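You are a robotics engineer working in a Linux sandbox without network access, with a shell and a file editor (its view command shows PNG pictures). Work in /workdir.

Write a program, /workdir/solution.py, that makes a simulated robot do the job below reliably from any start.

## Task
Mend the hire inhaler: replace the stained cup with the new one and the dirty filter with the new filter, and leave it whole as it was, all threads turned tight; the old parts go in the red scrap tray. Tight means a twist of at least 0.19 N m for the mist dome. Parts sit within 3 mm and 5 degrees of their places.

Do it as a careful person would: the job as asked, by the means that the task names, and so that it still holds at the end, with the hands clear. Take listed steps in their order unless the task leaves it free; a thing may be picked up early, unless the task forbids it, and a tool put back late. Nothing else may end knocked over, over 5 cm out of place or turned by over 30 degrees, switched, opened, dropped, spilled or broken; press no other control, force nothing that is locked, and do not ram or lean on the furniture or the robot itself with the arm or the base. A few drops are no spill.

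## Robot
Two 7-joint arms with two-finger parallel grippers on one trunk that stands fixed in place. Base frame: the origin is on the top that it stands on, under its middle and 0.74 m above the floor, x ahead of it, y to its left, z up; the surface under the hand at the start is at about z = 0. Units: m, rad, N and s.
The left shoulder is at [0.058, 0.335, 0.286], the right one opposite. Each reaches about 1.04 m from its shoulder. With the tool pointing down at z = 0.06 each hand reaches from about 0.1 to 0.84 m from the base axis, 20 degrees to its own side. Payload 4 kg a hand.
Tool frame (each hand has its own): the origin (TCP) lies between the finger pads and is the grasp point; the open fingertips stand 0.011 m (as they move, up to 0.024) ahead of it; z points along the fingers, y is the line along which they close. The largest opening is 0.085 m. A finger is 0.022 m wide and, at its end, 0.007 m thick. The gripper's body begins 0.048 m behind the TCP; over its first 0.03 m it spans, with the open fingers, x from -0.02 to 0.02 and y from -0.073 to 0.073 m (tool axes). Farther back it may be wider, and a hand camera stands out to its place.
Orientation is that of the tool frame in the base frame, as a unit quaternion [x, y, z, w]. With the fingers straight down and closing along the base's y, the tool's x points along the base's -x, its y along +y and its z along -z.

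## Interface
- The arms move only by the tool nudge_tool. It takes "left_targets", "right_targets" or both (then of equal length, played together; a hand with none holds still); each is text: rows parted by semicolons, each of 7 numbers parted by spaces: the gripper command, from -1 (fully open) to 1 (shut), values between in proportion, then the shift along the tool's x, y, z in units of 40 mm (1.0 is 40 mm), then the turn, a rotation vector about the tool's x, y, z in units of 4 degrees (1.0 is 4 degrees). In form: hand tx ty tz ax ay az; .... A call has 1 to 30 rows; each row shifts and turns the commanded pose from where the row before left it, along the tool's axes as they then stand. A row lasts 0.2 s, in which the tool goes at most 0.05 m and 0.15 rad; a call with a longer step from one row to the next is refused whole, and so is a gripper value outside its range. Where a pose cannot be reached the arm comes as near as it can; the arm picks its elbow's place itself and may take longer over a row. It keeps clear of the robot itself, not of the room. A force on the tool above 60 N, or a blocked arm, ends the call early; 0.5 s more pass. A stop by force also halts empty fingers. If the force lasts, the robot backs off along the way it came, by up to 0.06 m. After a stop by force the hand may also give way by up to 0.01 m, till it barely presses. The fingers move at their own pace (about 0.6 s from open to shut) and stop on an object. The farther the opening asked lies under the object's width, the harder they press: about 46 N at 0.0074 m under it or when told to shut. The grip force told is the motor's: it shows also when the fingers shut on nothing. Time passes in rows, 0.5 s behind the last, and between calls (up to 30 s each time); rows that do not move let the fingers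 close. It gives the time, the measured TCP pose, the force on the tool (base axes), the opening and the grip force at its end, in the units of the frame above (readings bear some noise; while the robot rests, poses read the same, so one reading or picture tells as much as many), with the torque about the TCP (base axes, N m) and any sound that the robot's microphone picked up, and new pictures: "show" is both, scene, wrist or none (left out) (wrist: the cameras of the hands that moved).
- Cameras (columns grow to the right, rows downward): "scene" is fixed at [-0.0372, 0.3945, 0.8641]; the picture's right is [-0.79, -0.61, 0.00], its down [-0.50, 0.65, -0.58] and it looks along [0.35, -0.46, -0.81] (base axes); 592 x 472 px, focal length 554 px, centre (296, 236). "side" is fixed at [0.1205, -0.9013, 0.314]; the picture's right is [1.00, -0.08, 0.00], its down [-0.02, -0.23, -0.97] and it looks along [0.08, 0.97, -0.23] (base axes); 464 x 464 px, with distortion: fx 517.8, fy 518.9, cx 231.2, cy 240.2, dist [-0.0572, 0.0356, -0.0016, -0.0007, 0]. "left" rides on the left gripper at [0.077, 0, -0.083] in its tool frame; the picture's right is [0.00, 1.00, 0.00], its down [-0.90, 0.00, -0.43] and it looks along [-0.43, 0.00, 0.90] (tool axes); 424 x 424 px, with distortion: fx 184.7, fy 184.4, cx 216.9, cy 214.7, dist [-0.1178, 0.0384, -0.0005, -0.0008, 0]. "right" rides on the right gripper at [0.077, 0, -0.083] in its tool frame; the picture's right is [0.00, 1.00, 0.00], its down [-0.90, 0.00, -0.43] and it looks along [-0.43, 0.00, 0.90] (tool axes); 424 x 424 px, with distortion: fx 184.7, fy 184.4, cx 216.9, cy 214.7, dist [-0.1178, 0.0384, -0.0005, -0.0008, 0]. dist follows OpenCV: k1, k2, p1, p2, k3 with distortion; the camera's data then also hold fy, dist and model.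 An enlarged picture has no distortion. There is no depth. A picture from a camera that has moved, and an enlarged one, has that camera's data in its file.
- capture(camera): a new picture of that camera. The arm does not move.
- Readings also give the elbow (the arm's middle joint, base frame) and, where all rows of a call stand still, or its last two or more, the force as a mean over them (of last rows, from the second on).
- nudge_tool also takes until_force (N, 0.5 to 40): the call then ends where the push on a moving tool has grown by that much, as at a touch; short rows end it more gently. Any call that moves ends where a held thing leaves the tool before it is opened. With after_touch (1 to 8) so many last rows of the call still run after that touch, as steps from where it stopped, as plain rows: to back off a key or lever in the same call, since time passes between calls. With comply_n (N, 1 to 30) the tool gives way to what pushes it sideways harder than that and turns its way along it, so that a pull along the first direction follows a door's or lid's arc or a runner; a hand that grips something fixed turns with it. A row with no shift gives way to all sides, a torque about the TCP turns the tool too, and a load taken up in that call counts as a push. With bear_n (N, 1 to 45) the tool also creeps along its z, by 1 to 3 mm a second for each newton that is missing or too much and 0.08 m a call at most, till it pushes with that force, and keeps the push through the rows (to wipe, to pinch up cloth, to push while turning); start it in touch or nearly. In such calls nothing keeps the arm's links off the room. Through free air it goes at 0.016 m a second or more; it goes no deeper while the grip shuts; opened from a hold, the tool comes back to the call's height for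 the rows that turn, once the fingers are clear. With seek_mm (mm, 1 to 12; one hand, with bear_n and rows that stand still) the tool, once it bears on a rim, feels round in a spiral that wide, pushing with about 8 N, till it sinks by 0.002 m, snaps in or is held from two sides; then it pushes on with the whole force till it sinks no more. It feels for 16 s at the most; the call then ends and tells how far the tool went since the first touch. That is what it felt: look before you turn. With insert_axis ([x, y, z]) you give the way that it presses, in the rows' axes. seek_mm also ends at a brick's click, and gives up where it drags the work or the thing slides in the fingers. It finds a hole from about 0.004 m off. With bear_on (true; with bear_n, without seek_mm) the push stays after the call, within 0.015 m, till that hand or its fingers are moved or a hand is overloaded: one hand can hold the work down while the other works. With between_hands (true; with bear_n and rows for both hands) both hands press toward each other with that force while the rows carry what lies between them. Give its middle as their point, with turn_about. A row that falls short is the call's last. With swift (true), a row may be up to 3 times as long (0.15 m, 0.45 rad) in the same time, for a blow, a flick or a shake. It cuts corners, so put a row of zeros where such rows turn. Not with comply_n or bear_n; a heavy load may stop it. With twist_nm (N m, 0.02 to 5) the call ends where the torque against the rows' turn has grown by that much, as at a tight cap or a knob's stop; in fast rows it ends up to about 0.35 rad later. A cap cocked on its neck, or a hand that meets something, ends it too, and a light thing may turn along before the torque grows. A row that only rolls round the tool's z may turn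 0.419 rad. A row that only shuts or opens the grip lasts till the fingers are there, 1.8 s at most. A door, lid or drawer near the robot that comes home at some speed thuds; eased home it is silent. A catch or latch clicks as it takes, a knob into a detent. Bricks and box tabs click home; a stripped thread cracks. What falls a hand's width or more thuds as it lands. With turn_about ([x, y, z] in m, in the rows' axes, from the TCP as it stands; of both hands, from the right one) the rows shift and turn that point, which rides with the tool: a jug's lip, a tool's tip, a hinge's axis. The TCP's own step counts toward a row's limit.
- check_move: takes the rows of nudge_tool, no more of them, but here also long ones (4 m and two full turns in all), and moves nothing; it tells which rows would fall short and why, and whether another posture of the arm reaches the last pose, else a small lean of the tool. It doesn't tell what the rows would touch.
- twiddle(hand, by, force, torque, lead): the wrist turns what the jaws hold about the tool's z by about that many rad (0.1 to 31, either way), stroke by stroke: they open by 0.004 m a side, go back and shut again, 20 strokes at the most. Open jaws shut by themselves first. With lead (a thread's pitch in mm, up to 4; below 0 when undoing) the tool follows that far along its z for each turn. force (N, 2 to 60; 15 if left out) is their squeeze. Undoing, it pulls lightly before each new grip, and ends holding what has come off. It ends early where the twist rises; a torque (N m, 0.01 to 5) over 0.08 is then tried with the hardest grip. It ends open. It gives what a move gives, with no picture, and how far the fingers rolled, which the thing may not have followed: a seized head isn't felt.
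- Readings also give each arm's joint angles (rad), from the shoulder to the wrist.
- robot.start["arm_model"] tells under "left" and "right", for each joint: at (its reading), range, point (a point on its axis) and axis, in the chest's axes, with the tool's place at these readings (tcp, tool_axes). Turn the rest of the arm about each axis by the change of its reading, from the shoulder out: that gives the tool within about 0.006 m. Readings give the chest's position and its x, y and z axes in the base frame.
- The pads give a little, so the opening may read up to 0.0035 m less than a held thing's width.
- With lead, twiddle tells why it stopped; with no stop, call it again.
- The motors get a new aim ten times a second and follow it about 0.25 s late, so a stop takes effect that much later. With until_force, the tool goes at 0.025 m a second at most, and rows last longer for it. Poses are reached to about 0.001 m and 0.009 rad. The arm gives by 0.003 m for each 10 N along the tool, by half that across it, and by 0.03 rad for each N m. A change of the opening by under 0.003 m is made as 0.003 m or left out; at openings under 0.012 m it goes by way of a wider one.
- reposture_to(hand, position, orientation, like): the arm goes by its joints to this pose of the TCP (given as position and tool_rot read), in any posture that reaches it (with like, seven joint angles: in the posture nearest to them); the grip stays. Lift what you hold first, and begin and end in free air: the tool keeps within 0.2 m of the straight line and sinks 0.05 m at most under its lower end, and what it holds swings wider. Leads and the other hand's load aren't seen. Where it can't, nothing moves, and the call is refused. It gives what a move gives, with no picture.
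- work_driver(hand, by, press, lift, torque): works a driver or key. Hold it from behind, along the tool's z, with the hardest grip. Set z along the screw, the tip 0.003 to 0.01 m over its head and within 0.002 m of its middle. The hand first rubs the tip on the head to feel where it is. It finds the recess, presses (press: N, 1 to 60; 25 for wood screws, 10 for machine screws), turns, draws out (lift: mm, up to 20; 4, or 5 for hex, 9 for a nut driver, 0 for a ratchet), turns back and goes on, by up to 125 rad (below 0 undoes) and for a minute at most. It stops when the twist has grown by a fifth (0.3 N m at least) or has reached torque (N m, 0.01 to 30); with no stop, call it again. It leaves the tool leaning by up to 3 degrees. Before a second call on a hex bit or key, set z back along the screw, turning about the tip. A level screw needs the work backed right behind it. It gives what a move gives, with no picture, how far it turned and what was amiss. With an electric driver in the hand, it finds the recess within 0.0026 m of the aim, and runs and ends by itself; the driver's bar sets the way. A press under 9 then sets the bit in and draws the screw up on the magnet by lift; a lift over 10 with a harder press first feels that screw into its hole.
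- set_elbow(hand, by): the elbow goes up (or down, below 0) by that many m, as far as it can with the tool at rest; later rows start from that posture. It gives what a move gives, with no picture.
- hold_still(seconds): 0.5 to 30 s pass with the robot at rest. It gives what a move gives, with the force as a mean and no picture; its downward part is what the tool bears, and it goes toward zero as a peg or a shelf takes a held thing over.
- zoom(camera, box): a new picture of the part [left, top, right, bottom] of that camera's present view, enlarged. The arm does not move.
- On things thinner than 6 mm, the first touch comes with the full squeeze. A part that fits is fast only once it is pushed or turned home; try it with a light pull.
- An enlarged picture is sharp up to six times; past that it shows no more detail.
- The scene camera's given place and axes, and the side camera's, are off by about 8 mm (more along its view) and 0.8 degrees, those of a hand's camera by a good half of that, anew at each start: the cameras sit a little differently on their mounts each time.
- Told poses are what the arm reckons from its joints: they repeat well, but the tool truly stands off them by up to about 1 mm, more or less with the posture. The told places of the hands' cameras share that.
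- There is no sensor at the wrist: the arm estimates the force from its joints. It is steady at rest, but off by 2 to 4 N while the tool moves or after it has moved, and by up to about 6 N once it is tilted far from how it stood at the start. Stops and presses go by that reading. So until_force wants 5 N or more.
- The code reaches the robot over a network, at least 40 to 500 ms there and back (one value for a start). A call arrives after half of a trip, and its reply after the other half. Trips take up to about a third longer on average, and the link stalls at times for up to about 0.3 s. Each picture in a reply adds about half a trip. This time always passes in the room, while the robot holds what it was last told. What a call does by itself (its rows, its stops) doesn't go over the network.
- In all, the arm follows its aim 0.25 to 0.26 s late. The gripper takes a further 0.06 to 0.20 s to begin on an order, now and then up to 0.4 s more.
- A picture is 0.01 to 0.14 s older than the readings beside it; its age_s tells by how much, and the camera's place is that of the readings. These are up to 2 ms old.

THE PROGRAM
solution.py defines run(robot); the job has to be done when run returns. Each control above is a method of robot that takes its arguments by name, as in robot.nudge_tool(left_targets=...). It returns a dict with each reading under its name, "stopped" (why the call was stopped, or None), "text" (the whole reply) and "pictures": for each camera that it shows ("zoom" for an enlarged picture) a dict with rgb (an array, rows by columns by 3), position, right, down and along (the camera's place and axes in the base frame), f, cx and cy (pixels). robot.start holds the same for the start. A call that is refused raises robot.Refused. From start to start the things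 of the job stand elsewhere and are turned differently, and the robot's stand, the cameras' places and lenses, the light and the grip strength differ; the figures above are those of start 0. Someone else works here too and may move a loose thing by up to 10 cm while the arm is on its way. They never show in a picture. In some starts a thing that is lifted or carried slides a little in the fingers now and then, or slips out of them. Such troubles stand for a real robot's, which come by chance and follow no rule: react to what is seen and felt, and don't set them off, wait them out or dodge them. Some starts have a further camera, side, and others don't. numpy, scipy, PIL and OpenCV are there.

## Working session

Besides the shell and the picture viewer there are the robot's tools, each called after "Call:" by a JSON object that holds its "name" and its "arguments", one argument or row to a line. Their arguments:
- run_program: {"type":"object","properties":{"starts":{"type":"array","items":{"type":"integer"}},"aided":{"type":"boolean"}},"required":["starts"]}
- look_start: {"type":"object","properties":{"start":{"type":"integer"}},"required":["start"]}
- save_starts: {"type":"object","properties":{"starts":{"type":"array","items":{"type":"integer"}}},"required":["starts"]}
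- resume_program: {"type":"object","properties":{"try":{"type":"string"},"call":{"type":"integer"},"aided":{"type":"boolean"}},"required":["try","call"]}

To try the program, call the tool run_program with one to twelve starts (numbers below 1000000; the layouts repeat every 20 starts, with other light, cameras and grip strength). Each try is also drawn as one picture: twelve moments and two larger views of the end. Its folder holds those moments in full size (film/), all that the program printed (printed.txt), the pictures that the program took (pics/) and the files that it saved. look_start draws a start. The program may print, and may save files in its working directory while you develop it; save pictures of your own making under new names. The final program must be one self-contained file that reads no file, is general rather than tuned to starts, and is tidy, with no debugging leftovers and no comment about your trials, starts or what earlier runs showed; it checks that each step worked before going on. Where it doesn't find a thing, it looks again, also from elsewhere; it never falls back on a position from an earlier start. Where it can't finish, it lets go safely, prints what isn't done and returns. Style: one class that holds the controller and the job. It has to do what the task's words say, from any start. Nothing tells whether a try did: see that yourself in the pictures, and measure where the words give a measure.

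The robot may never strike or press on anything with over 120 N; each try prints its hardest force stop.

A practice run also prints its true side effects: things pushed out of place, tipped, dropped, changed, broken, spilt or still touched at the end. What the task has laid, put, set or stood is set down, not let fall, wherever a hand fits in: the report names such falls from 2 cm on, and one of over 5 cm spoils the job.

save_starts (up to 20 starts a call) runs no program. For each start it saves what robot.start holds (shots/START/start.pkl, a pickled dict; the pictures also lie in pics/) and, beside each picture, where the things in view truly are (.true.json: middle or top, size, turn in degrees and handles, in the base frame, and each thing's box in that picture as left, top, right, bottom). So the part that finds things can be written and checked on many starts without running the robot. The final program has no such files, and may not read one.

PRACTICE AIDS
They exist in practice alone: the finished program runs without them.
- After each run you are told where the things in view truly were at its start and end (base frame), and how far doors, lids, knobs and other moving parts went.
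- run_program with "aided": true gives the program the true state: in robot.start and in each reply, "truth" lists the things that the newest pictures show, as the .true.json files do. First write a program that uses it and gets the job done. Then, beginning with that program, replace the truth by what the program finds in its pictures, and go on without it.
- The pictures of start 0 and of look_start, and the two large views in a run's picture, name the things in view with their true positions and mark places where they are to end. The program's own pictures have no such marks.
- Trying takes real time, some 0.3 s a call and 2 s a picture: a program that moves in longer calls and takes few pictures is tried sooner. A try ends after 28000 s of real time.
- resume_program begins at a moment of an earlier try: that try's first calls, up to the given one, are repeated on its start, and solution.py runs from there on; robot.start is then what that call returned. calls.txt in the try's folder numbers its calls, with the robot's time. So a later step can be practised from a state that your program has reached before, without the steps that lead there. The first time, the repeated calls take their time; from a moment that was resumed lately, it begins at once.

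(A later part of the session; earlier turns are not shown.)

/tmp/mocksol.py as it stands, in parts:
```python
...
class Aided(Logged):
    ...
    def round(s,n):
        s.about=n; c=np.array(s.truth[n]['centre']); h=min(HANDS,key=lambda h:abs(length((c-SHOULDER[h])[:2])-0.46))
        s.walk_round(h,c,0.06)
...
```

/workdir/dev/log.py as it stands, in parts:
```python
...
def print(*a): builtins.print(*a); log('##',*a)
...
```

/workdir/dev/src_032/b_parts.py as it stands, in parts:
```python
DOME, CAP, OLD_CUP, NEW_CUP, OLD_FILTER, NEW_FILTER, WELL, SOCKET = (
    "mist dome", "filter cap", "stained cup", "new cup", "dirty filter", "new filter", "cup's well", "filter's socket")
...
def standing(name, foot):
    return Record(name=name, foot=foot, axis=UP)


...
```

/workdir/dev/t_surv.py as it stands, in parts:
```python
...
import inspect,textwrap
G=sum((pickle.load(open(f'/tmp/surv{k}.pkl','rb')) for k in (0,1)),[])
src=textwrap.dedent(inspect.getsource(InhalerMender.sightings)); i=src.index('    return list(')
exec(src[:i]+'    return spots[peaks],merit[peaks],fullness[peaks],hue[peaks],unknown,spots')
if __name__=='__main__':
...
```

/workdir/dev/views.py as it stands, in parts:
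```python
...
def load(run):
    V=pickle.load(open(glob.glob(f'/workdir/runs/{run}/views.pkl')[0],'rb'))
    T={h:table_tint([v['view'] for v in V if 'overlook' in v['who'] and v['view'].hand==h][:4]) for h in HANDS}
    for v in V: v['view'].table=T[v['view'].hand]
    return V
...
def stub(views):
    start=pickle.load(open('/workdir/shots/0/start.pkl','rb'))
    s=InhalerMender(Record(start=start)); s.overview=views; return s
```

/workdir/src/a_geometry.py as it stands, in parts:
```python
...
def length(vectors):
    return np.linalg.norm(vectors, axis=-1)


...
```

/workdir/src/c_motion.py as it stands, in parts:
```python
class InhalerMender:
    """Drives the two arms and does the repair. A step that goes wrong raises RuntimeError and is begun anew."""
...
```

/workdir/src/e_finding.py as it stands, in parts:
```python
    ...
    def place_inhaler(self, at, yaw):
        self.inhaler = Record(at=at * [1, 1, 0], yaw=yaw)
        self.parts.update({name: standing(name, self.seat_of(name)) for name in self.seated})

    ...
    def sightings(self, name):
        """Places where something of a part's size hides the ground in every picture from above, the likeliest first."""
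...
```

```bash
cd /workdir && cat src/b_wide.py
```

```text
# Colours: how far the logarithms of red to green, blue to green and brightness lie from the table's, and their spreads.
COLOURS = {"table": [(0, 0, -0.1), (0.04, 0.04, 1.0)], "white": [(-0.075, 0.145, 0.2), (0.06, 0.07, 0.6)],
           "dark": [(0.07, 0.12, -0.8), (0.22, 0.09, 0.55)], "blue": [(-0.48, 0.42, -0.2), (0.27, 0.2, 1.5)],
           "red": [(0.72, 0.1, -0.1), (0.35, 0.18, 1.5)], "green": [(-0.6, -0.22, -0.7), (0.4, 0.28, 1.5)],
           "brown": [(0.15, -0.28, -0.8), (0.16, 0.2, 1.5)]}


def lattice(*values):
    return np.stack(np.meshgrid(*values, indexing="ij"), -1)


CELL = 0.01
ROOM = lattice(np.arange(-0.14, 0.81, CELL), np.arange(-0.65, 0.66, CELL), np.arange(0.005, 0.28, CELL))


def in_cells(volume, points):
    """The values, between the room's cells, at some points."""
    return ndimage.map_coordinates(volume, np.moveaxis(points - ROOM[0, 0, 0], -1, 0) / CELL, order=1, mode="nearest")


def tints(rgb):
    red, green, blue = logs = np.log(cv2.GaussianBlur(rgb.astype(np.float32), (0, 0), 0.8) + 4).transpose(2, 0, 1)
    return np.dstack([red - green, blue - green, logs.max(0) - np.percentile(logs.max(0), 68)])


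def table_tint(views):
    """The colour that prevails on the table before the robot."""
    spots = lattice(np.arange(0.0, 0.45, 0.01), np.arange(-0.45, 0.45, 0.01), [0.0]).reshape(-1, 3)
    seen = np.vstack([sample(tints(view.rgb), project(view, spots)) for view in views])
    seen = seen[seen.any(1) & (seen[:, 2] > -0.6)] * [1, 1, 0]
    return np.median(seen[length(seen - np.median(seen, axis=0)) < 0.06], axis=0)


def likeness(view, colour):
    centre, spread = COLOURS[colour]
    return np.exp(-length((tints(view.rgb) - view.table - centre) / spread) ** 4).astype(np.float32)


def votes(views, colour, points):
    """For each point, the share of the views that show a colour there, of those in which no finger hides it."""
    ayes, voters = 0.0, 0.06 * len(views)
    for view in views:
        free = ndimage.minimum_filter(tints(view.rgb)[..., 2], 9) > -1.1
        free[:max(int(project(view, view.tcp + view.tool @ [0.015, 0, 0.026])[1]), 0)] = True
        seen = sample(np.dstack([likeness(view, colour) * free, free]), project(view, points))
        ayes, voters = ayes + seen[..., 0], voters + seen[..., 1]
    return ayes / voters


def border(half_x, half_y, level):
    """Points along the sides of a level rectangle."""
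    steps = np.linspace(-0.9, 0.9, 5)
    square = np.vstack([lattice(steps, [-1, 1], [1]).reshape(-1, 3), lattice([-1, 1], steps, [1]).reshape(-1, 3)])
    return square * [half_x, half_y, level]


def leaflet_border(beyond):
    flat = border(LEAFLET_HALF[0] + beyond, LEAFLET_HALF[1] + beyond, 0) + [0, LEAFLET_HALF[1], 0]
    return Rotation.from_euler("x", np.pi / 2 - LEAFLET_LEAN).apply(flat) + [0, 0.005, 0]


# Patterns of the large things: points where a colour is wanted, or with a weight below 0, is not.
INHALER_PATTERN = [("white", border(0.098, 0.058, 0.045), 0.7), ("white", border(0.113, 0.073, 0.045), -0.7),
                   ("blue", BUILD[WELL].at + 0.025 * rim(UP, 12) + 0.06 * UP, 0.6), ("blue", BUILD[SOCKET].at + [[0, 0, 0.075]], 0.2)]
TRAY_PATTERN = [("red", border(0.069, 0.049, 0.024), 1.0), ("red", border(0.081, 0.061, 0.028), -1.0)]
LEAFLET_PATTERN = [("white", leaflet_border(-0.01), 0.7), ("white", leaflet_border(-0.07), 0.3), ("white", leaflet_border(0.012), -0.7)]


def locate(views, pattern):
    """The place and yaw at which a large thing's pattern suits the views best."""
    volumes = {colour: votes(views, colour, ROOM) ** 2 for colour in {entry[0] for entry in pattern}}
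    poses = lattice(np.arange(0.0, 0.75, 0.02), np.arange(-0.56, 0.57, 0.02), YAWS).reshape(-1, 3)
    chance = np.random.default_rng(0)
    for reach in np.geomspace(0.02, 0.001, 9):
        at, ahead, aside = (values[:, None] for values in (poses * [1, 1, 0], heading(poses[:, 2]), heading(poses[:, 2] + np.pi / 2)))
        matches = sum(weight * in_cells(volumes[colour], at + points[:, :1] * ahead + points[:, 1:2] * aside + points * UP).mean(1)
                      for colour, points, weight in pattern)
        best = poses[np.argsort(-matches)[:100]]
        poses = np.repeat(best, 40, axis=0) + chance.uniform(-reach, reach, (4000, 3)) * [1, 1, 7]
    return Record(at=best[0] * [1, 1, 0], yaw=best[0, 2], match=matches.max())


def shown(views, colour, points):
    """For each point, how well the view that suits best shows a colour there."""
    return np.max([sample(ndimage.minimum_filter(likeness(view, colour), 3), project(view, points)) for view in views], axis=0)


def colour_share(views, part):
    """How much of a band round a part has its colour, on the side that is turned to each of some views."""
    build, round_it, shares = BUILD[part.name], rim(part.axis, 24), []
    levels = np.linspace(0.003, 0.013, 5) + (part.name != DOME) * (build.height - 0.015)
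    for view in views:
        facing = round_it[np.argsort(round_it @ (part.foot - view.position))[:7]]
        points = part.foot + levels[:, None, None] * part.axis + 0.95 * build.radius * facing
        shares.append(sample(likeness(view, build.colour), project(view, points)))
    return np.mean(shares)


def looks_clean(views, part):
    """Whether a filter is light on its upper side, where it doesn't shade itself."""
    upward = middle(part) + np.linspace(0, 0.016, 17)[:, None] * UP
    patch = upward[part_gap(upward, part) < -0.0015][-1] + 0.002 * rim(UP, 8)
    return np.median([sample(tints(view.rgb)[..., 2], project(view, patch)) for view in views]) > -0.2


def right_way_round(view, part):
    """From -0.5 to 0.5: whether the end of a part that faces the camera shows a dark bore just if it should."""
    build, facing = BUILD[part.name], unit(view.position - middle(part)) @ part.axis
    radii = np.append(np.linspace(0.003, 0.012, 6), build.radius - 0.0013)[:, None, None]
    light = sample(tints(view.rgb)[..., 2], project(view, (top_of(part) if facing > 0 else part.foot) + radii * rim(part.axis, 24)))
    hollow = np.clip((np.median(light[-1]) - np.median(light[:-1])) / 0.22 - 1, -1, 1)
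    return hollow * build.bore * (facing - np.clip(facing, -0.5, 0.5))
```

```bash
cd /workdir/dev && ls -la /tmp/surv*.pkl && cat > t_surv2.py <<'E'
from views import *
import inspect,textwrap
G=sum((pickle.load(open(f'/tmp/surv{k}.pkl','rb')) for k in (0,1)),[])
src=textwrap.dedent(inspect.getsource(InhalerMender.sightings)); i=src.index('    return list(')
exec(src[:i]+'    return spots[peaks],merit[peaks],fullness[peaks],hue[peaks],unknown,spots')
out=[]
for g in G[int(sys.argv[1])::2]:
    s=stub(g['views']); s.place_inhaler(g['inhaler'].at,g['inhaler'].yaw); s.tray,s.leaflet=g['tray'],g['leaflet']
    for n in (NEW_CUP,NEW_FILTER):
        P,M,F,H,_,_=sightings(s,n); t=np.array(g['truth'][n]['centre'])*[1,1,0]; ok=length((P-t)[:,:2])<0.015
        s.parts[n]=standing(n,t); out.append((n,g['run'],P,M,F,H,ok))
pickle.dump(out,open(f'/tmp/peaks{sys.argv[1]}.pkl','wb'))
E
export OMP_NUM_THREADS=1; (python3 t_surv2.py 0 & python3 t_surv2.py 1; wait)
cat > t_surv3.py <<'E'
import pickle,numpy as np
O=sum((pickle.load(open(f'/tmp/peaks{k}.pkl','rb')) for k in (0,1)),[])
for nm,fn in dict(now=lambda M,F,H:M,sq=lambda M,F,H:M*F,m2=lambda M,F,H:M/F*(F-0.2),m1=lambda M,F,H:M/F*(F-0.1)).items():
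  for n in ('new cup','new filter'):
    r=[]
    for name,run,P,M,F,H,ok in O:
        if name!=n: continue
        m=fn(M,F,H); r.append(((m*ok).max()/max((m*~ok).max(),1e-3),run,(m*ok).max()))
    r.sort(); print(nm,n,[(round(a,2),b[-12:],round(c,2)) for a,b,c in r[:5]])
E
python3 t_surv3.py
```

```text
-rw-r--r-- 1 agent agent 129720914 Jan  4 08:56 /tmp/surv0.pkl
-rw-r--r-- 1 agent agent 129721813 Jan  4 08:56 /tmp/surv1.pkl
now new cup [(np.float32(2.94), '034_start104', np.float32(0.34)), (np.float32(3.1), '028_start104', np.float32(0.34)), (np.float32(3.12), '035_start123', np.float32(0.31)), (np.float32(3.12), '026_start104', np.float32(0.34)), (np.float32(3.44), '028_start103', np.float32(0.32))]
now new filter [(np.float32(0.97), '034_start103', np.float32(0.27)), (np.float32(0.98), '035_start123', np.float32(0.26)), (np.float32(1.01), '026_start103', np.float32(0.27)), (np.float32(1.1), '028_start103', np.float32(0.31)), (np.float32(1.32), '028_start117', np.float32(0.38))]
sq new cup [(np.float32(3.28), '034_start104', np.float32(0.14)), (np.float32(3.62), '028_start104', np.float32(0.15)), (np.float32(3.72), '026_start104', np.float32(0.15)), (np.float32(4.49), '035_start123', np.float32(0.15)), (np.float32(5.19), '031_start211', np.float32(0.24))]
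sq new filter [(np.float32(1.47), '035_start123', np.float32(0.14)), (np.float32(1.48), '026_start103', np.float32(0.14)), (np.float32(1.49), '034_start103', np.float32(0.14)), (np.float32(1.62), '028_start117', np.float32(0.18)), (np.float32(1.65), '028_start103', np.float32(0.16))]
m2 new cup [(np.float32(3.28), '034_start104', np.float32(0.18)), (np.float32(3.63), '028_start104', np.float32(0.18)), (np.float32(3.74), '026_start104', np.float32(0.18)), (np.float32(4.54), '035_start123', np.float32(0.18)), (np.float32(4.87), '031_start211', np.float32(0.28))]
m2 new filter [(np.float32(1.4), '026_start103', np.float32(0.17)), (np.float32(1.41), '035_start123', np.float32(0.16)), (np.float32(1.42), '034_start103', np.float32(0.17)), (np.float32(1.57), '028_start103', np.float32(0.19)), (np.float32(1.59), '028_start117', np.float32(0.22))]
m1 new cup [(np.float32(3.05), '034_start104', np.float32(0.26)), (np.float32(3.27), '028_start104', np.float32(0.26)), (np.float32(3.31), '026_start104', np.float32(0.26)), (np.float32(3.52), '035_start123', np.float32(0.25)), (np.float32(4.01), '028_start103', np.float32(0.26))]
m1 new filter [(np.float32(1.11), '034_start103', np.float32(0.22)), (np.float32(1.11), '035_start123', np.float32(0.21)), (np.float32(1.14), '026_start103', np.float32(0.22)), (np.float32(1.25), '028_start103', np.float32(0.25)), (np.float32(1.41), '028_start117', np.float32(0.3))]
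```

```bash
cd /workdir && cat src/d_looking.py && grep -n "def attempt" -A22 src/f_job.py
```

```text
    # ---- Looking ----

    def lens(self, hand, picture):
        """A picture's camera, with its place corrected by what is known of how it sits on its mount."""
        told = np.array(picture["position"]), np.column_stack([picture["right"], picture["down"], picture["along"]])
        view = Record(hand=hand, told=told, rgb=picture["rgb"], dist=picture.get("dist", np.zeros(5)),
                      centre=np.array([picture["cx"], picture["cy"]]), focal=np.array([picture["f"], picture.get("fy", picture["f"])]),
                      tcp=self.tcp(hand), tool=self.axes(hand), table=self.table_tints.get(hand))
        return remount(view, self.mount_errors.get(hand, np.zeros(6)))

    def picture(self, hand, points=None, margin=0.0):
        """A picture from the hand's camera: the whole of it, or the part round some points enlarged."""
        if points is None:
            return self.lens(hand, self.call("capture", camera=hand)["pictures"][hand])
        start = self.robot.start
        first = self.lens(hand, start["pictures"][hand])
        points = (np.atleast_2d(points)[:, None] + margin * rim(UP, 8)).reshape(-1, 3)
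        as_at_start = Rotation.from_quat(start[hand + "_tool_rot"]).apply((points - self.tcp(hand)) @ self.axes(hand))
        pixels = project(first, start[hand + "_position"] + as_at_start)
        whole = np.array(first.rgb.shape[1::-1])
        size = int(np.clip(np.ptp(pixels, axis=0).max(), whole.min() / 6, whole.min()))
        corner = np.clip((pixels.min(0) + pixels.max(0) - size) / 2, 0, whole - size).astype(int)
        return self.lens(hand, self.call("zoom", camera=hand, box=[*corner.tolist(), *(corner + size).tolist()])["pictures"]["zoom"])

    def vantage(self, hand, point, options, slope=0.0, lowest=0.0):
        """The pose, with the first axes that will do, from which the camera sees a point best: near, and that far from the vertical."""
        slants, distances = pairs(np.radians(np.arange(-12.0, 29.0, 4.0)), np.arange(0.13, 0.45, 0.02))
        rays, places = np.column_stack([-np.sin(slants), 0 * slants, np.cos(slants)]), []
        for rank, axes in enumerate(options):
            tcps = point - (CAMERA_AT + distances[:, None] * rays) @ axes.T
            turned = np.broadcast_to(axes, (len(tcps), 3, 3))
            sight = self.gap(hand, point - np.linspace(0.04, 0.12, 9)[:, None, None] * rays @ axes.T, ("clutter",)).min(0)
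            cost = (0.015 * rank + distances + 0.2 * abs(slants + yaw_and_lean(axes)[1] - slope) + 10 * np.maximum(0.015 - sight, 0)
                    + 30 * np.maximum(0.015 - self.own_clearance(hand, tcps, turned), 0) + 30 * np.maximum(lowest - tcps[:, 2], 0)
                    + 20 * np.maximum(0.03 - elbow_up(hand, tcps, turned).room, 0) + 0.5 * self.misgiving(hand, tcps, turned))
            places.append(Record(cost=cost.min(), tcp=tcps[cost.argmin()], axes=axes))
            if cost.min() < 0.25:
                break
        return min(places, key=lambda place: place.cost)

    def peer(self, hand, points, axes, margin):
        """A close view of some points from above, with the hand turned as given if it can be."""
        points, (yaw, lean) = np.atleast_2d(points), yaw_and_lean(axes)
        options = tool_axes(*pairs(yaw + np.array([0, -0.5, 0.5]), [np.clip(lean, -0.3, 0.3), 0.0, -0.2, 0.2]))
        place = self.vantage(hand, np.append(points[:, :2].mean(0), points[:, 2].max()), options)
        self.travel(hand, place.tcp, place.axes)
        return self.picture(hand, points, margin)

    def handiest(self, point):
        """Makes way for the hand that has the most freedom over a point, and tells which it is."""
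        hand = min(HANDS, key=lambda hand: abs(length((point - SHOULDER[hand])[:2]) - 0.46) + 0.03 * self.resting(hand))
        self.withdraw(OTHER[hand])
        return hand

    def walk_round(self, point, margin):
        """Slanting views of a point from three sides, with the fingers higher than any part can stand."""
        hand, views = self.handiest(point), []
        for side in bearing_of(hand, point) + np.array([-2.0, 0.0, 2.0]):
            options = tool_axes(*pairs(side + np.array([0, -0.3, 0.3, -0.6, 0.6, -1.0, 1.0]), [0.35, 0.1, -0.15]))
            place = self.vantage(hand, point + 0.02 * UP, options, 0.65, 0.175)
            if place.cost < 0.8:
                self.travel(hand, place.tcp, place.axes)
                views.append(self.picture(hand, point, margin))
        return views

    def overlook(self, hand):
        """Pictures of the table from several places high above it, which differ from one time to the next."""
        self.withdraw(OTHER[hand])
        views = []
        for x, y in ((0.47, 0.44), (0.62, 0.1), (0.36, 0.06), (0.16, -0.16)):
            eye = np.array([x, y * SIDE[hand], 0.41])
            axes = tool_axes(bearing_of(hand, eye), -0.2)
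            stance = stance_of(hand, eye - axes @ CAMERA_AT, axes) + np.sin(2.0 * self.rounds) * np.array([0, 0.06, -0.3, 0, 0])
            self.travel(hand, *pose_of(hand, stance))
            if self.asked[hand] < WIDEST:
                self.set_jaws(hand, WIDEST)
            views.append(self.picture(hand))
        tint = self.table_tints.setdefault(hand, table_tint(views))
        for view in views:
            view.table = tint
        return views
474:    def attempt(self, step, times, remedies=()):
475-        for _ in range(times):
476-            try:
477-                step()
478-                return True
479-            except RuntimeError as trouble:
480-                print(f"Trouble: {trouble}.")
481-                any(self.attempt(remedy, 3) for remedy in remedies)
482-        return False
483-
484-    def mend(self):
485-        steps = [("finding the inhaler, the tray and the new parts", self.survey),
486-                 ("taking the mist dome off", self.take_dome_off),
487-                 ("putting the stained cup in the tray", lambda: self.scrap(OLD_CUP)),
488-                 ("taking the filter cap off", self.take_cap_off),
489-                 ("fitting the new cup", lambda: self.install(NEW_CUP)),
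490-                 ("screwing the mist dome on", self.put_dome_on),
491-                 ("putting the dirty filter in the tray", lambda: self.scrap(OLD_FILTER)),
492-                 ("fitting the new filter", lambda: self.install(NEW_FILTER)),
493-                 ("pressing the filter cap on", self.put_cap_on),
494-                 ("a last look at the dirty filter", lambda: self.check_scrap(OLD_FILTER)),
495-                 ("a last look at the stained cup", lambda: self.check_scrap(OLD_CUP))]
496-        while steps and self.attempt(steps[0][1], 8, (self.let_go, self.unload)):
```

```bash
cd /workdir && cat src/c_motion.py
```

```text
class InhalerMender:
    """Drives the two arms and does the repair. A step that goes wrong raises RuntimeError and is begun anew."""

    def __init__(self, robot):
        self.robot = robot
        self.readings = dict(robot.start)
        self.sounds = []
        self.asked = {hand: WIDEST for hand in HANDS}
        self.aim = {hand: (self.tcp(hand), self.axes(hand)) for hand in HANDS}
        self.held = {hand: None for hand in HANDS}
        self.touching = {hand: False for hand in HANDS}
        self.mount_errors, self.table_tints = {}, {}
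        self.dead_ends = {hand: [] for hand in HANDS}
        self.rounds = 0
        self.parts, self.last_seen = {}, {}
        self.seated, self.fallen = {DOME, CAP, OLD_CUP, OLD_FILTER}, set()
        self.inhaler = self.tray = self.leaflet = self.overview = self.clutter = None

    # ---- Talking to the robot ----

    def call(self, control, **arguments):
        try:
            reply = getattr(self.robot, control)(**arguments)
        except self.robot.Refused as refusal:
            raise RuntimeError(f"the robot refused {control}: {refusal}") from refusal
        self.readings.update(reply)
        self.sounds += re.findall("snap|pop", " ".join(re.findall("heard:.*", reply["text"])))
        return reply

    def tcp(self, hand):
        return np.array(self.readings[hand + "_position"])

    def axes(self, hand):
        return Rotation.from_quat(self.readings[hand + "_tool_rot"]).as_matrix()

    def opening(self, hand):
        return self.readings[hand + "_opening"]

    def force(self, hand):
        return np.array(self.readings[hand + "_ft_force"])

    def twist(self, hand):
        return self.readings[hand + "_torque"][2]

    def holds(self, hand, width):
        return self.opening(hand) > self.asked[hand] + 0.002 and abs(self.opening(hand) - width) < 0.006

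    def rows(self, hand, tcps, axes):
        """The rows that lead from the commanded pose through the given poses."""
        grip = np.clip(1 - 2 * self.asked[hand] / WIDEST, -1, 1)
        rows, (last_tcp, last_axes) = [], self.aim[hand]
        for tcp, turned in zip(tcps, axes):
            shift = (tcp - last_tcp) @ last_axes / 0.04
            turn = Rotation.from_matrix(last_axes.T @ turned).as_rotvec(degrees=True) / 4
            rows.append(" ".join(f"{value:.5f}" for value in (grip, *shift, *turn)))
            last_tcp, last_axes = tcp, turned
        return rows

    def reckon(self, hand, doubt=0.0):
        """Draws the reckoned command toward the measured pose, which scatters round it by half a millimetre."""
        tcp, axes = self.aim[hand]
        turn = Rotation.from_matrix(self.axes(hand).T @ axes).as_rotvec()
        self.aim[hand] = (self.tcp(hand) + np.clip(doubt * (tcp - self.tcp(hand)), -0.0006, 0.0006),
                          self.axes(hand) @ Rotation.from_rotvec(doubt * turn).as_matrix())

    def follow(self, hand, tcps, axes, **options):
        """Goes through poses, one to a row, and tells whether it got to the last."""
        rows, way, stopped = self.rows(hand, tcps, axes), tcps[-1] - self.aim[hand][0], False
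        while rows and not stopped:
            reply = self.call("nudge_tool", **{hand + "_targets": ";".join(rows[:30])}, **options)
            rows, stopped = rows[30:], reply["stopped"] or "out of reach" in reply["text"]
        self.aim[hand] = tcps[-1], axes[-1]
        if stopped and "on the row's line" in reply["text"] and "until_force" in options:
            self.aim[hand] = tcps[-1] + dot(self.tcp(hand) - tcps[-1], unit(way)) * unit(way), axes[-1]
        elif stopped or "bear_n" in options:
            self.reckon(hand)
        elif not self.touching[hand]:
            self.reckon(hand, np.clip(1 - length(way) / 0.3, 0.3, 0.7))
        load = self.held[hand]
        if load and (not self.holds(hand, load.width) or "left the tool" in reply["text"]):
            self.held[hand] = None
            self.fallen |= {load.name} - self.seated
            self.lose(in_room(load, self.tcp(hand), self.axes(hand)))
            raise RuntimeError(f"the {load.name} slipped out of the fingers")
        return not stopped

    def in_reach(self, hand, tcps, axes):
        rows = ";".join(self.rows(hand, tcps, axes))
        return "fall short" not in self.call("check_move", **{hand + "_targets": rows})["text"]

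    def line(self, hand, tcp, axes=None, step=0.02):
        start, start_axes = self.aim[hand]
        turn = np.zeros(3) if axes is None else Rotation.from_matrix(start_axes.T @ axes).as_rotvec()
        count = int(max(length(tcp - start) / step, length(turn) / 0.12) - 1e-6) + 1
        shares = np.arange(1, count + 1)[:, None] / count
        return start + shares * (tcp - start), start_axes @ Rotation.from_rotvec(shares * turn).as_matrix()

    def move(self, hand, tcp, axes=None, step=0.02, **options):
        return self.follow(hand, *self.line(hand, tcp, axes, step), **options)

    def rise(self, hand, by, step=0.02):
        self.touching[hand] = False
        self.move(hand, self.aim[hand][0] + by * UP, None, step)

    def stay(self, hand, rows, **options):
        tcp, axes = self.aim[hand]
        return self.follow(hand, [tcp] * rows, [axes] * rows, **options)

    def set_jaws(self, hand, opening):
        self.asked[hand] = opening
        self.stay(hand, 1)

    def gives_way(self, hand, force):
        """Pushes down with about that force, and tells whether the hand sank."""
        before = self.tcp(hand)[2]
        self.move(hand, np.append(self.aim[hand][0][:2], before - force * GIVE), step=0.002)
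        return before - self.tcp(hand)[2] > 0.45 * force * GIVE

    def comes_off(self, hand, most):
        """Pulls up harder and harder, up to that force, and tells whether the part in the fingers came along."""
        before, (tcp, axes) = self.tcp(hand)[2], self.aim[hand]
        for lift in np.arange(0.002, most * GIVE + 0.009, 0.0015):
            self.move(hand, tcp + lift * UP, axes, 0.001)
            if self.tcp(hand)[2] > before + 0.003 and self.force(hand)[2] > -6:
                return True
            if self.force(hand)[2] < -most:
                break
        self.move(hand, self.aim[hand][0] + self.force(hand)[2] * GIVE * UP, axes, 0.002)
        return False

    def ease(self, hand):
        """Takes the push off the hand."""
        if self.tcp(hand)[2] > self.aim[hand][0][2] + 0.001:
            self.move(hand, np.append(self.aim[hand][0][:2], self.tcp(hand)[2]), step=0.002)

    def lower(self, hand, height, push=7):
        """Feels its way straight down to a height, and tells how far above it the hand was held up."""
        self.touching[hand] = True
        for _ in range(4):
            arrived = self.move(hand, np.append(self.aim[hand][0][:2], height), step=0.004, until_force=push)
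            if arrived or self.tcp(hand)[2] < height + 0.0035 or not self.gives_way(hand, push + 4):
                break
        self.ease(hand)
        return self.tcp(hand)[2] - height

    # ---- Keeping clear ----

    def gap(self, hand, points, ignore=()):
        """Distance from points to the nearest thing that this hand could meet."""
        other = OTHER[hand]
        gaps = [trunk_gap(points) - 0.004, arm_gap(points, other, *rest_pose(other), elbow_up(other, *rest_pose(other)).elbow)]
        if "table" not in ignore:
            gaps.append(points[..., 2] + 0.003)
        if "other arm" not in ignore:
            gaps.append(arm_gap(points, other, self.tcp(other), self.axes(other), np.array(self.readings[other + "_elbow"])))
        if self.inhaler and "inhaler" not in ignore:
            gaps.append(box_gap(to_local(self.inhaler, points) - BODY_HALF[2] * UP, BODY_HALF - 0.004) - 0.004)
        if self.inhaler and "seats" not in ignore:
            local = to_local(self.inhaler, points)
            gaps += [cylinder_gap(local, seat.at, UP, seat.radius - 0.0015, 0, seat.height) for seat in (BUILD[WELL], BUILD[SOCKET])]
        if self.tray:
            local = to_local(self.tray, points) - TRAY_HALF[2] * UP
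            gaps.append(np.maximum(box_gap(local, TRAY_HALF), -box_gap(local[..., :2], TRAY_HALF[:2] - 0.006)))
        if self.leaflet:
            gaps.append(leaflet_gap(to_local(self.leaflet, points)) - 0.005)
        if self.clutter is not None and "clutter" not in ignore:
            gaps.append(np.maximum(in_cells(self.clutter, points), points[..., 2] - CLUTTER_TOP))
        return np.min(gaps + [part_gap(points, part) for name, part in self.parts.items() if name not in ignore], axis=0)

    def clearance(self, hand, tcps, axes, balls, ignore=()):
        """The free space round the forearm and some balls that ride with the tool, for each of some poses."""
        arm = elbow_up(hand, tcps, axes)
        forearm = arm.wrist[:, None] + np.array([0.25, 0.5, 0.75, 1.0])[:, None] * (arm.elbow - arm.wrist)[:, None]
        radii = np.append(balls[:, 3], [0.055] * 4)
        return (self.gap(hand, np.concatenate([carried(balls, tcps, axes), forearm], 1), ignore) - radii).min(1)

    def own_clearance(self, hand, tcps, axes):
        """The free space round the hand and what is between its jaws. A filter also keeps from over the open mouthpiece."""
        load, opening = self.held[hand], max(self.opening(hand), self.asked[hand])
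        free = self.clearance(hand, tcps, axes, np.vstack([hand_balls(opening), load_balls(load) if load else swept_balls(opening)]))
        if load and load.name in FILTERS:
            free = np.minimum(free, length((tcps - self.seat_of(DOME))[:, :2]) - 0.02)
        return free

    def misgiving(self, hand, tcps, axes):
        """A cost for poses like those to which the hand has found no way before."""
        return sum(np.exp(-(length(tcps - tcp) / 0.15) ** 2 - ((axes - turned) ** 2).sum((-2, -1)) / 0.5) for tcp, turned in self.dead_ends[hand])

    def awkwardness(self, hand, tcps, axes, opening, ignore=()):
        """A cost for working at each of some poses, infinite where the hand doesn't fit or reach."""
        stops = (tcps, tcps + 0.05 * UP)
        free = np.minimum(*(self.clearance(hand, stop, axes, hand_balls(opening), (*ignore, "other arm")) for stop in stops))
        low, high = (elbow_up(hand, stop, axes) for stop in stops)
        room = np.minimum(low.room, high.room)
        cost = (100 * np.maximum(0.02 - free, 0) + 3 * np.maximum(0.3 - room, 0) + 2 * np.maximum(0.4 - low.flex, 0)
                + 4 * np.maximum(length((tcps - SHOULDER[hand])[:, :2]) - 0.5, 0) + 10 * self.misgiving(hand, tcps, axes)
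                + 2 * np.arccos(np.minimum(-axes[:, 2, 2], 1)) + 0.05 * abs(low.joints[:, 6]))
        return np.where((free > 0.002) & (room > 0), cost, np.inf)

    def clear_routes(self, hand, tcp, axes):
        """Routes by way of two stops that touch nothing: the short and roomy ones first, then the narrow ones."""
        ends = np.array([stance_of(hand, self.tcp(hand), self.axes(hand)), stance_of(hand, tcp, axes)])
        rolled = -SIDE[hand] * self.readings[hand + "_joint angles"][6]
        ends[0, 2] = rolled + wrap(ends[0, 2] - rolled)
        end_tcps, end_axes = pose_of(hand, ends)
        end_free = self.own_clearance(hand, end_tcps, end_axes) - 0.002
        end_arm = elbow_up(hand, end_tcps, end_axes)
        least_room, least_flex = min(0.0, *end_arm.room - 0.01), min(0.3, *end_arm.flex * 0.7)

        def passable(start, end, count, wanted):
            tcps, turned = pose_of(hand, np.linspace(start, end, count))
            arm, wanted = elbow_up(hand, tcps, turned), np.minimum(wanted, (end_free + 0.1 * length(tcps[:, None] - end_tcps)).min(1))
            return arm.room.min() > least_room and arm.flex.min() > least_flex and all(self.own_clearance(hand, tcps, turned) > wanted)

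        stops = ends[:, None] + DETOURS
        leaving, arriving = pose_of(hand, stops)[0]
        leg, lowest = leaving[:, None] - arriving, np.minimum.outer(leaving[:, 2], arriving[:, 2])
        detours = abs(DETOURS) @ [2, 1, 0.2, 0.5, 1]
        for wanted in (0.018, 0.005):
            costs = length(leg) + np.add.outer(detours, detours) + 20 * length(leg[..., :2]) * np.maximum(0.15 - lowest, 0)
            for _ in range(200):
                first, last = np.unravel_index(costs.argmin(), costs.shape)
                stances = np.array([ends[0], stops[0, first], stops[1, last], ends[1]])
                if costs[first, last] == np.inf:
                    break
                costs[first] += 0.02 if passable(*stances[:2], 12, wanted) else np.inf
                costs[:, last] += 0.02 if passable(*stances[2:], 12, wanted) else np.inf
                if costs[first, last] < np.inf and passable(*stances[1:3], 40, wanted):
                    tcps, turned = pose_of(hand, np.linspace(stances[:-1], stances[1:], 30, axis=1).reshape(-1, 5))
                    tcps[0], turned[0], tcps[-1], turned[-1] = *self.aim[hand], tcp, axes
                    yield tcps, turned
                costs[first, last] = np.inf

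    def travel(self, hand, tcp, axes):
        """Takes the hand to a pose by a clear route; where none is in reach, it mends the arm's posture and tries again."""
        self.touching[hand] = False
        for tries in range(3):
            if tries == 2 and self.resting(OTHER[hand]) and not self.resting(hand):
                self.unfold(hand)
            elif tries:
                self.call("set_elbow", hand=hand, by=0.2)
                self.reckon(hand)
            for _, (tcps, turned) in zip(range(8), self.clear_routes(hand, tcp, axes)):
                if self.in_reach(hand, *paced(tcps, turned, 30)):
                    if self.follow(hand, *paced(tcps, turned)):
                        return
                    break
        self.dead_ends[hand].append((tcp, axes))
        raise RuntimeError(f"the {hand} hand finds no clear way")

    def back_off(self, hand):
        """Goes straight up, as far as there is room, till the fingers are over whatever may stand between them."""
        self.touching[hand] = False
        if self.tcp(hand)[2] < 0.2:
            tcps, axes = self.line(hand, np.append(self.aim[hand][0][:2], 0.21), step=0.01)
            free = (self.clearance(hand, tcps, axes, hand_balls(self.opening(hand))) > 0) & (elbow_up(hand, tcps, axes).room > 0)
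            count = 4 + np.append(free[4:], False).argmin()
            self.follow(hand, tcps[:count], axes[:count])

    def unfold(self, hand):
        """Brings the arm, high over everything, to its rest pose with the elbow on top."""
        tcp, axes = rest_pose(hand)
        self.rise(hand, 0.37 - self.tcp(hand)[2], 0.04)
        self.call("reposture_to", hand=hand, position=(tcp + 0.03 * UP).tolist(),
                  orientation=Rotation.from_matrix(axes).as_quat().tolist(), like=elbow_up(hand, tcp, axes).joints.tolist())
        self.reckon(hand)
        self.move(hand, tcp, axes)

    def resting(self, hand):
        return length(self.tcp(hand) - rest_pose(hand)[0]) < 0.04

    def withdraw(self, hand):
        if not self.resting(hand):
            self.travel(hand, *rest_pose(hand))
            angles = self.readings[hand + "_joint angles"]
            if abs(angles[2]) > 0.35 or angles[5] < 0:
                self.unfold(hand)
```

```bash
cd /workdir && sed -n 1,260p src/f_job.py
```

```text
    # ---- Handling parts ----

    def free_spots(self, hand, near):
        """Places on the bare table with room round them, well apart, the handiest first."""
        xs, ys = pairs(np.arange(0.08, 0.56, 0.02), np.arange(-0.36, 0.37, 0.02))
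        spots = np.column_stack([xs, ys, 0 * xs])
        room = elbow_up(hand, spots + 0.03 * UP, tool_axes(bearing_of(hand, spots), 0.0)).room
        space = np.min([self.gap(hand, spots + 0.02 * UP, ("other arm", "table")), self.gap(hand, spots + 0.15 * UP, ("other arm",)) - 0.02], axis=0)
        cost = length(spots - near) + 10 * np.maximum(0.085 - space, 0) + 2 * np.maximum(0.25 - room, 0)
        chosen = []
        for index in cost.argsort():
            if space[index] > 0.05 and all(length(spots[index] - spot) > 0.05 for spot in chosen):
                chosen.append(spots[index])
        return chosen[:20]

    def tray_spots(self, hand, name):
        """Places on the tray's floor that keep clear of its walls and of what lies in it."""
        alongs, acrosses = pairs([-0.025, 0.025, -0.042, 0.042], [0, -0.02, 0.02])
        spots = to_base(self.tray, np.column_stack([alongs, acrosses, 0 * alongs + TRAY_FLOOR]))
        return spots[self.gap(hand, spots + 0.01 * UP, (name, "other arm", "table")) > BUILD[name].height / 2 + 0.006]

    def best_placing(self, hand, load, spots, erect=True, ignore=()):
        """The handiest pose for resting a load on one of some spots: upright, or else lying so that the next grip can right it."""
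        best = Record(cost=np.inf, axes=None)
        for rank, spot in enumerate(spots):
            if 0.2 * rank < best.cost:
                tcps, axes = placings(load, spot)
                costs = 0.2 * rank + self.awkwardness(hand, tcps, axes, roomy(load.width), (load.name, *ignore))
                x, y, rise = (axes @ load.axis).T
                if erect and rise.min() < 0.9:
                    next_axes = tool_axes(np.arctan2(-y, -x), -0.85)
                    next_costs = self.awkwardness(hand, 0 * tcps + spot + 0.03 * UP, next_axes, roomy(girth(load.name)), (load.name,))
                    costs += 20 * (1 - (abs(rise) if load.name in FILTERS else rise)) + (abs(rise) < 0.5) * np.minimum(next_costs, 10)
                if costs.min() < best.cost:
                    best = Record(cost=costs.min(), spot=spot, tcp=tcps[costs.argmin()], axes=axes[costs.argmin()])
        return best

    def best_grip(self, name, kinds, placing):
        """The handiest hand and pose for taking a part, given how it could then be placed."""
        part, options = self.parts[name], []
        for kind in kinds(part):
            for hand in HANDS:
                costs = kind.costs + 0.4 * self.resting(hand) + self.awkwardness(
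                    hand, kind.tcps, kind.axes, roomy(kind.width), (name, "seats") if name in self.seated else (name,))
                options += [Record(cost=cost, hand=hand, axes=axes, offset=tcp - part.foot, width=kind.width)
                            for cost, tcp, axes in zip(costs, kind.tcps, kind.axes) if cost < np.inf]
        best, tried = Record(cost=np.inf), set()
        for grip in sorted(options, key=lambda grip: grip.cost):
            load = in_tool(part, part.foot + grip.offset, grip.axes, grip.width)
            hold = (grip.hand, *load.axis.round(1))
            if grip.cost < best.cost and hold not in tried:
                tried.add(hold)
                grip.cost += placing(grip.hand, load).cost
                best = grip if grip.cost < best.cost else best
        return best

    def aim_at(self, name, choose):
        """Looks closely at a part from the pose that `choose` picks, till it lies as that pose assumes."""
        for _ in range(4):
            assumed, grip = self.parts[name], choose()
            if grip.cost == np.inf:
                self.coax(name)
                raise RuntimeError(f"neither hand could get at the {name}")
            self.withdraw(OTHER[grip.hand])
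            self.asked[grip.hand] = roomy(grip.width)
            part = self.examine(grip.hand, name, grip.axes)
            if not part:
                break
            if name in self.seated:
                self.align(BUILD[name].seat, part.foot)
                self.parts[name] = part
            if length(part.foot - assumed.foot) < 0.006 and length(part.axis - assumed.axis) < 0.1:
                return grip
        raise RuntimeError(f"the {name} is not where it was")

    def escapes(self, part):
        """Shifts on its level that bring a loose part into freer space and handier reach, with their costs, the best first."""
        yaws, spans = pairs(YAWS, [0.025, 0.07])
        shifts, spot = spans[:, None] * heading(yaws), middle(part)
        ways = np.linspace(0, shifts, 5)[:, :, None] + load_balls(part)[:, :3]
        free = self.gap(HANDS[0], ways, (part.name, "table", "other arm")).min(-1)
        pinch = free[0] - free.min(0)
        costs = 600 * np.maximum(0.03 - free[-1], 0) + 2000 * pinch + 20 * spans + 100 * np.maximum(length(spot + shifts - HANDY_SPOT), 0.25)
        possible = (pinch < 0.006) & (self.level(spot + 1.3 * shifts) == self.level(spot))
        return [(costs[index], shifts[index]) for index in costs.argsort() if possible[index]]

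    def best_push(self, part):
        """The handiest hand, pose and stroke for pushing a loose part free with shut fingers."""
        spot, best = self.beneath(middle(part)), Record(cost=np.inf)
        for (cost, shift), run_up, hand in product(self.escapes(part), (0.022, 0.06), HANDS):
            if cost > best.cost:
                break
            behind = ((load_balls(part)[:, :3] - spot) @ unit(shift)).min() - run_up
            kind = grip_poses(spot + behind * unit(shift) + 0.004 * UP, 0.0, YAWS[::2], np.radians(np.arange(-60.0, 61.0, 15.0)))
            costs, stroke = cost + self.awkwardness(hand, kind.tcps, kind.axes, 0.0), shift + run_up * unit(shift)
            for tcps in np.linspace(kind.tcps, kind.tcps + stroke, 6)[1:]:
                free = self.clearance(hand, tcps, kind.axes, hand_balls(0.0), (part.name, "other arm"))
                costs[(free < 0.002) | (elbow_up(hand, tcps, kind.axes).room < 0)] = np.inf
            if costs.min() < best.cost:
                best = Record(cost=costs.min(), hand=hand, tcp=kind.tcps[costs.argmin()], axes=kind.axes[costs.argmin()], stroke=stroke)
        return best

    def coax(self, name):
        """Pushes a loose part that the jaws can't get round into the open."""
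        part, push = self.parts[name], self.best_push(self.parts[name])
        if push.cost == np.inf or name in self.seated:
            return self.lose(part)
        self.withdraw(OTHER[push.hand])
        self.set_jaws(push.hand, 0.0)
        self.travel(push.hand, push.tcp + 0.045 * UP, push.axes)
        self.lose(part)
        if self.lower(push.hand, push.tcp[2], 6) < 0.004:
            self.move(push.hand, push.tcp + push.stroke, step=0.004, until_force=8)
            self.move(push.hand, push.tcp)
        self.rise(push.hand, 0.045, 0.01)

    def grasp(self, name, grip):
        hand, seen, build = grip.hand, self.parts[name], BUILD[name]
        hover = np.append((seen.foot + grip.offset)[:2], load_balls(seen)[:, 2].max() + 0.031)
        self.travel(hand, hover + 0.015 * UP, grip.axes)
        self.move(hand, hover, grip.axes)
        part = self.recognise(self.picture(hand, [seen.foot, top_of(seen)], build.radius + 0.015), name, 0.003, 0.38)
        if not part:
            raise RuntimeError(f"the {name} is not where it was")
        part.foot = (part.foot + seen.foot) / 2
        tcp = part.foot + grip.offset
        self.move(hand, np.append(tcp[:2], hover[2] - 0.002))
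        if self.lower(hand, tcp[2]) < 0.004:
            self.set_jaws(hand, max(grip.width - build.squeeze, 0.0))
        if not self.holds(hand, grip.width):
            self.lose(part)
            raise RuntimeError(f"the fingers didn't get round the {name}")
        self.held[hand] = in_tool(self.parts.pop(name), self.tcp(hand), self.axes(hand), grip.width)
        self.seated -= self.fallen & {name}
        self.fallen.discard(name)

    def lift(self, hand):
        """Raises a grasped part just clear of what it stood on, and on the inhaler clear of what it may cover."""
        part = in_room(self.held[hand], self.tcp(hand), self.axes(hand))
        self.seated.discard(part.name)
        sunk = max(BUILD[DOME].mouth - load_balls(part)[:, 2].min(), 0) * (self.level(part.foot) == BODY_TOP)
        self.rise(hand, sunk + 0.012, 0.005)

    def release(self, hand):
        load, self.held[hand] = self.held[hand], None
        part = in_room(load, self.tcp(hand), self.axes(hand))
        if part.name in self.seated:
            part = standing(part.name, self.seat_of(part.name))
        else:
            part = resting_on(part.name, self.beneath((part.foot + top_of(part)) / 2), part.axis)
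        self.note(part)
        self.set_jaws(hand, roomy(load.width))
        self.rise(hand, load_balls(part)[:, 2].max() + 0.042 - self.tcp(hand)[2], 0.012)

    def set_down(self, hand, placing):
        if placing.cost == np.inf:
            raise RuntimeError(f"there is no room to set the {self.held[hand].name} down")
        self.travel(hand, placing.tcp + 0.04 * UP, placing.axes)
        self.move(hand, placing.tcp + 0.032 * UP, placing.axes)
        if self.lower(hand, placing.tcp[2] - 0.006, 6) > 0.019:
            raise RuntimeError(f"something is in the way of the {self.held[hand].name}")
        self.release(hand)

    def park(self, hand):
        """Stands what the hand holds on a bare place of the table."""
        spots = self.free_spots(hand, self.tcp(hand))
        placing = self.best_placing(hand, self.held[hand], spots)
        while placing.cost < np.inf and not self.is_bare(hand, placing):
            spots = [spot for spot in spots if length(spot - placing.spot) > 0.05]
            placing = self.best_placing(hand, self.held[hand], spots)
        self.set_down(hand, placing)

    def stand_free(self, name):
        """Moves a part that is hard to get at into the open, and turns it toward upright if it has fallen."""
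        spots = {hand: self.free_spots(hand, self.parts[name].foot) for hand in HANDS}
        grip = self.aim_at(name, lambda: self.best_grip(name, other_grips, lambda hand, load: self.best_placing(hand, load, spots[hand])))
        self.grasp(name, grip)
        self.lift(grip.hand)
        self.park(grip.hand)

    def seat_placing(self, hand, load):
        covered = {DOME: NEW_CUP, CAP: NEW_FILTER}.get(load.name)
        return self.best_placing(hand, load, [self.seat_of(load.name)], ignore=("seats", covered))

    def take_for_seat(self, name):
        """Picks a part up in such a way that it can go into its seat, and tells with which hand."""
        def choose():
            return self.best_grip(name, usual_grips, self.seat_placing)

        for _ in range(4):
            if upright(self.find(name)) and choose().cost < np.inf:
                grip = self.aim_at(name, choose)
                self.grasp(name, grip)
                return grip.hand
            self.stand_free(name)
        raise RuntimeError(f"the {name} can't be stood upright")

    def insert(self, hand):
        """Lowers the held part into its seat."""
        name = self.held[hand].name
        build = BUILD[name]
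        for miss in ((0, 0), (0, 0), (0.0015, 0), (-0.0015, 0), (0, 0.0015), (0, -0.0015)):
            axes = self.seat_placing(hand, self.held[hand]).axes
            if axes is None:
                raise RuntimeError(f"the hand can't bring the {name} to its seat")
            self.measure_seat(hand, build.seat, axes)
            self.measure_load(hand)
            mouth = self.seat_of(name) - axes @ self.held[hand].foot + axes[:, :2] @ miss + (build.mouth - build.sits) * UP
            self.travel(hand, mouth + 0.012 * UP, axes)
            for above in (0.007, 0.003):
                self.move(hand, mouth + above * UP, axes)
            self.measure_load(hand)
            if self.lower(hand, build.sits - axes[2] @ self.held[hand].foot - 0.001, 9) < build.proud + 0.001:
                self.seated.add(name)
                return
            self.rise(hand, mouth[2] + 0.014 - self.tcp(hand)[2], 0.005)
        raise RuntimeError(f"the {name} doesn't go into its seat")

    # ---- The dome's thread ----

    def free_rolls(self, hand, tcp):
        """The widest range of yaws through which the upright hand can roll about the dome."""
        yaws = bearing_of(hand, tcp) + np.linspace(-2.65, 2.65, 54)
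        costs = self.awkwardness(hand, np.tile(tcp, (len(yaws), 1)), tool_axes(yaws, 0.0), roomy(girth(DOME)), (DOME, OLD_CUP, NEW_CUP, "seats"))
        runs, count = ndimage.label(costs < np.inf)
        if not count:
            return np.zeros(2)
        return yaws[runs == np.bincount(runs)[1:].argmax() + 1][[0, -1]]

    def yaw(self, hand):
        bearing = bearing_of(hand, self.tcp(hand))
        return bearing + wrap(yaw_and_lean(self.axes(hand))[0] - bearing)

    def roll(self, hand, by, step, climb=0.0, **options):
        """Rolls the hand about its own axis, anticlockwise as seen from above."""
        tcp, axes = self.aim[hand]
        count = int(abs(by) / step) + 1
        shares = np.arange(1, count + 1)[:, None] / count
        turned = axes @ Rotation.from_rotvec(-by * shares * UP).as_matrix()
        return self.follow(hand, tcp - climb * shares * axes[:, 2], turned, **options)

    def screw(self, hand, by, step, **options):
        """Turns the dome, taking a new grip where the wrist runs out. Tells whether it went the whole way."""
        first, last = self.free_rolls(hand, self.tcp(hand))[::int(np.sign(by))]
        if abs(last - first) < 0.5:
            raise RuntimeError("the hand has no room to turn the dome")
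        while abs(by) > 0.02:
            if (last - self.yaw(hand)) * np.sign(by) < min(abs(by), 0.3):
                self.regrip(hand, first)
            stroke = np.sign(by) * min(abs(by), abs(last - self.yaw(hand)))
            if not self.roll(hand, stroke, step, stroke * THREAD_LEAD, **options):
                return False
            by -= stroke
        return True

    def regrip(self, hand, yaw):
        """Lets the dome go, rolls back with the palm well clear of the mouthpiece, and takes it again."""
        load, self.held[hand] = self.held[hand], None
        self.relax(hand)
```

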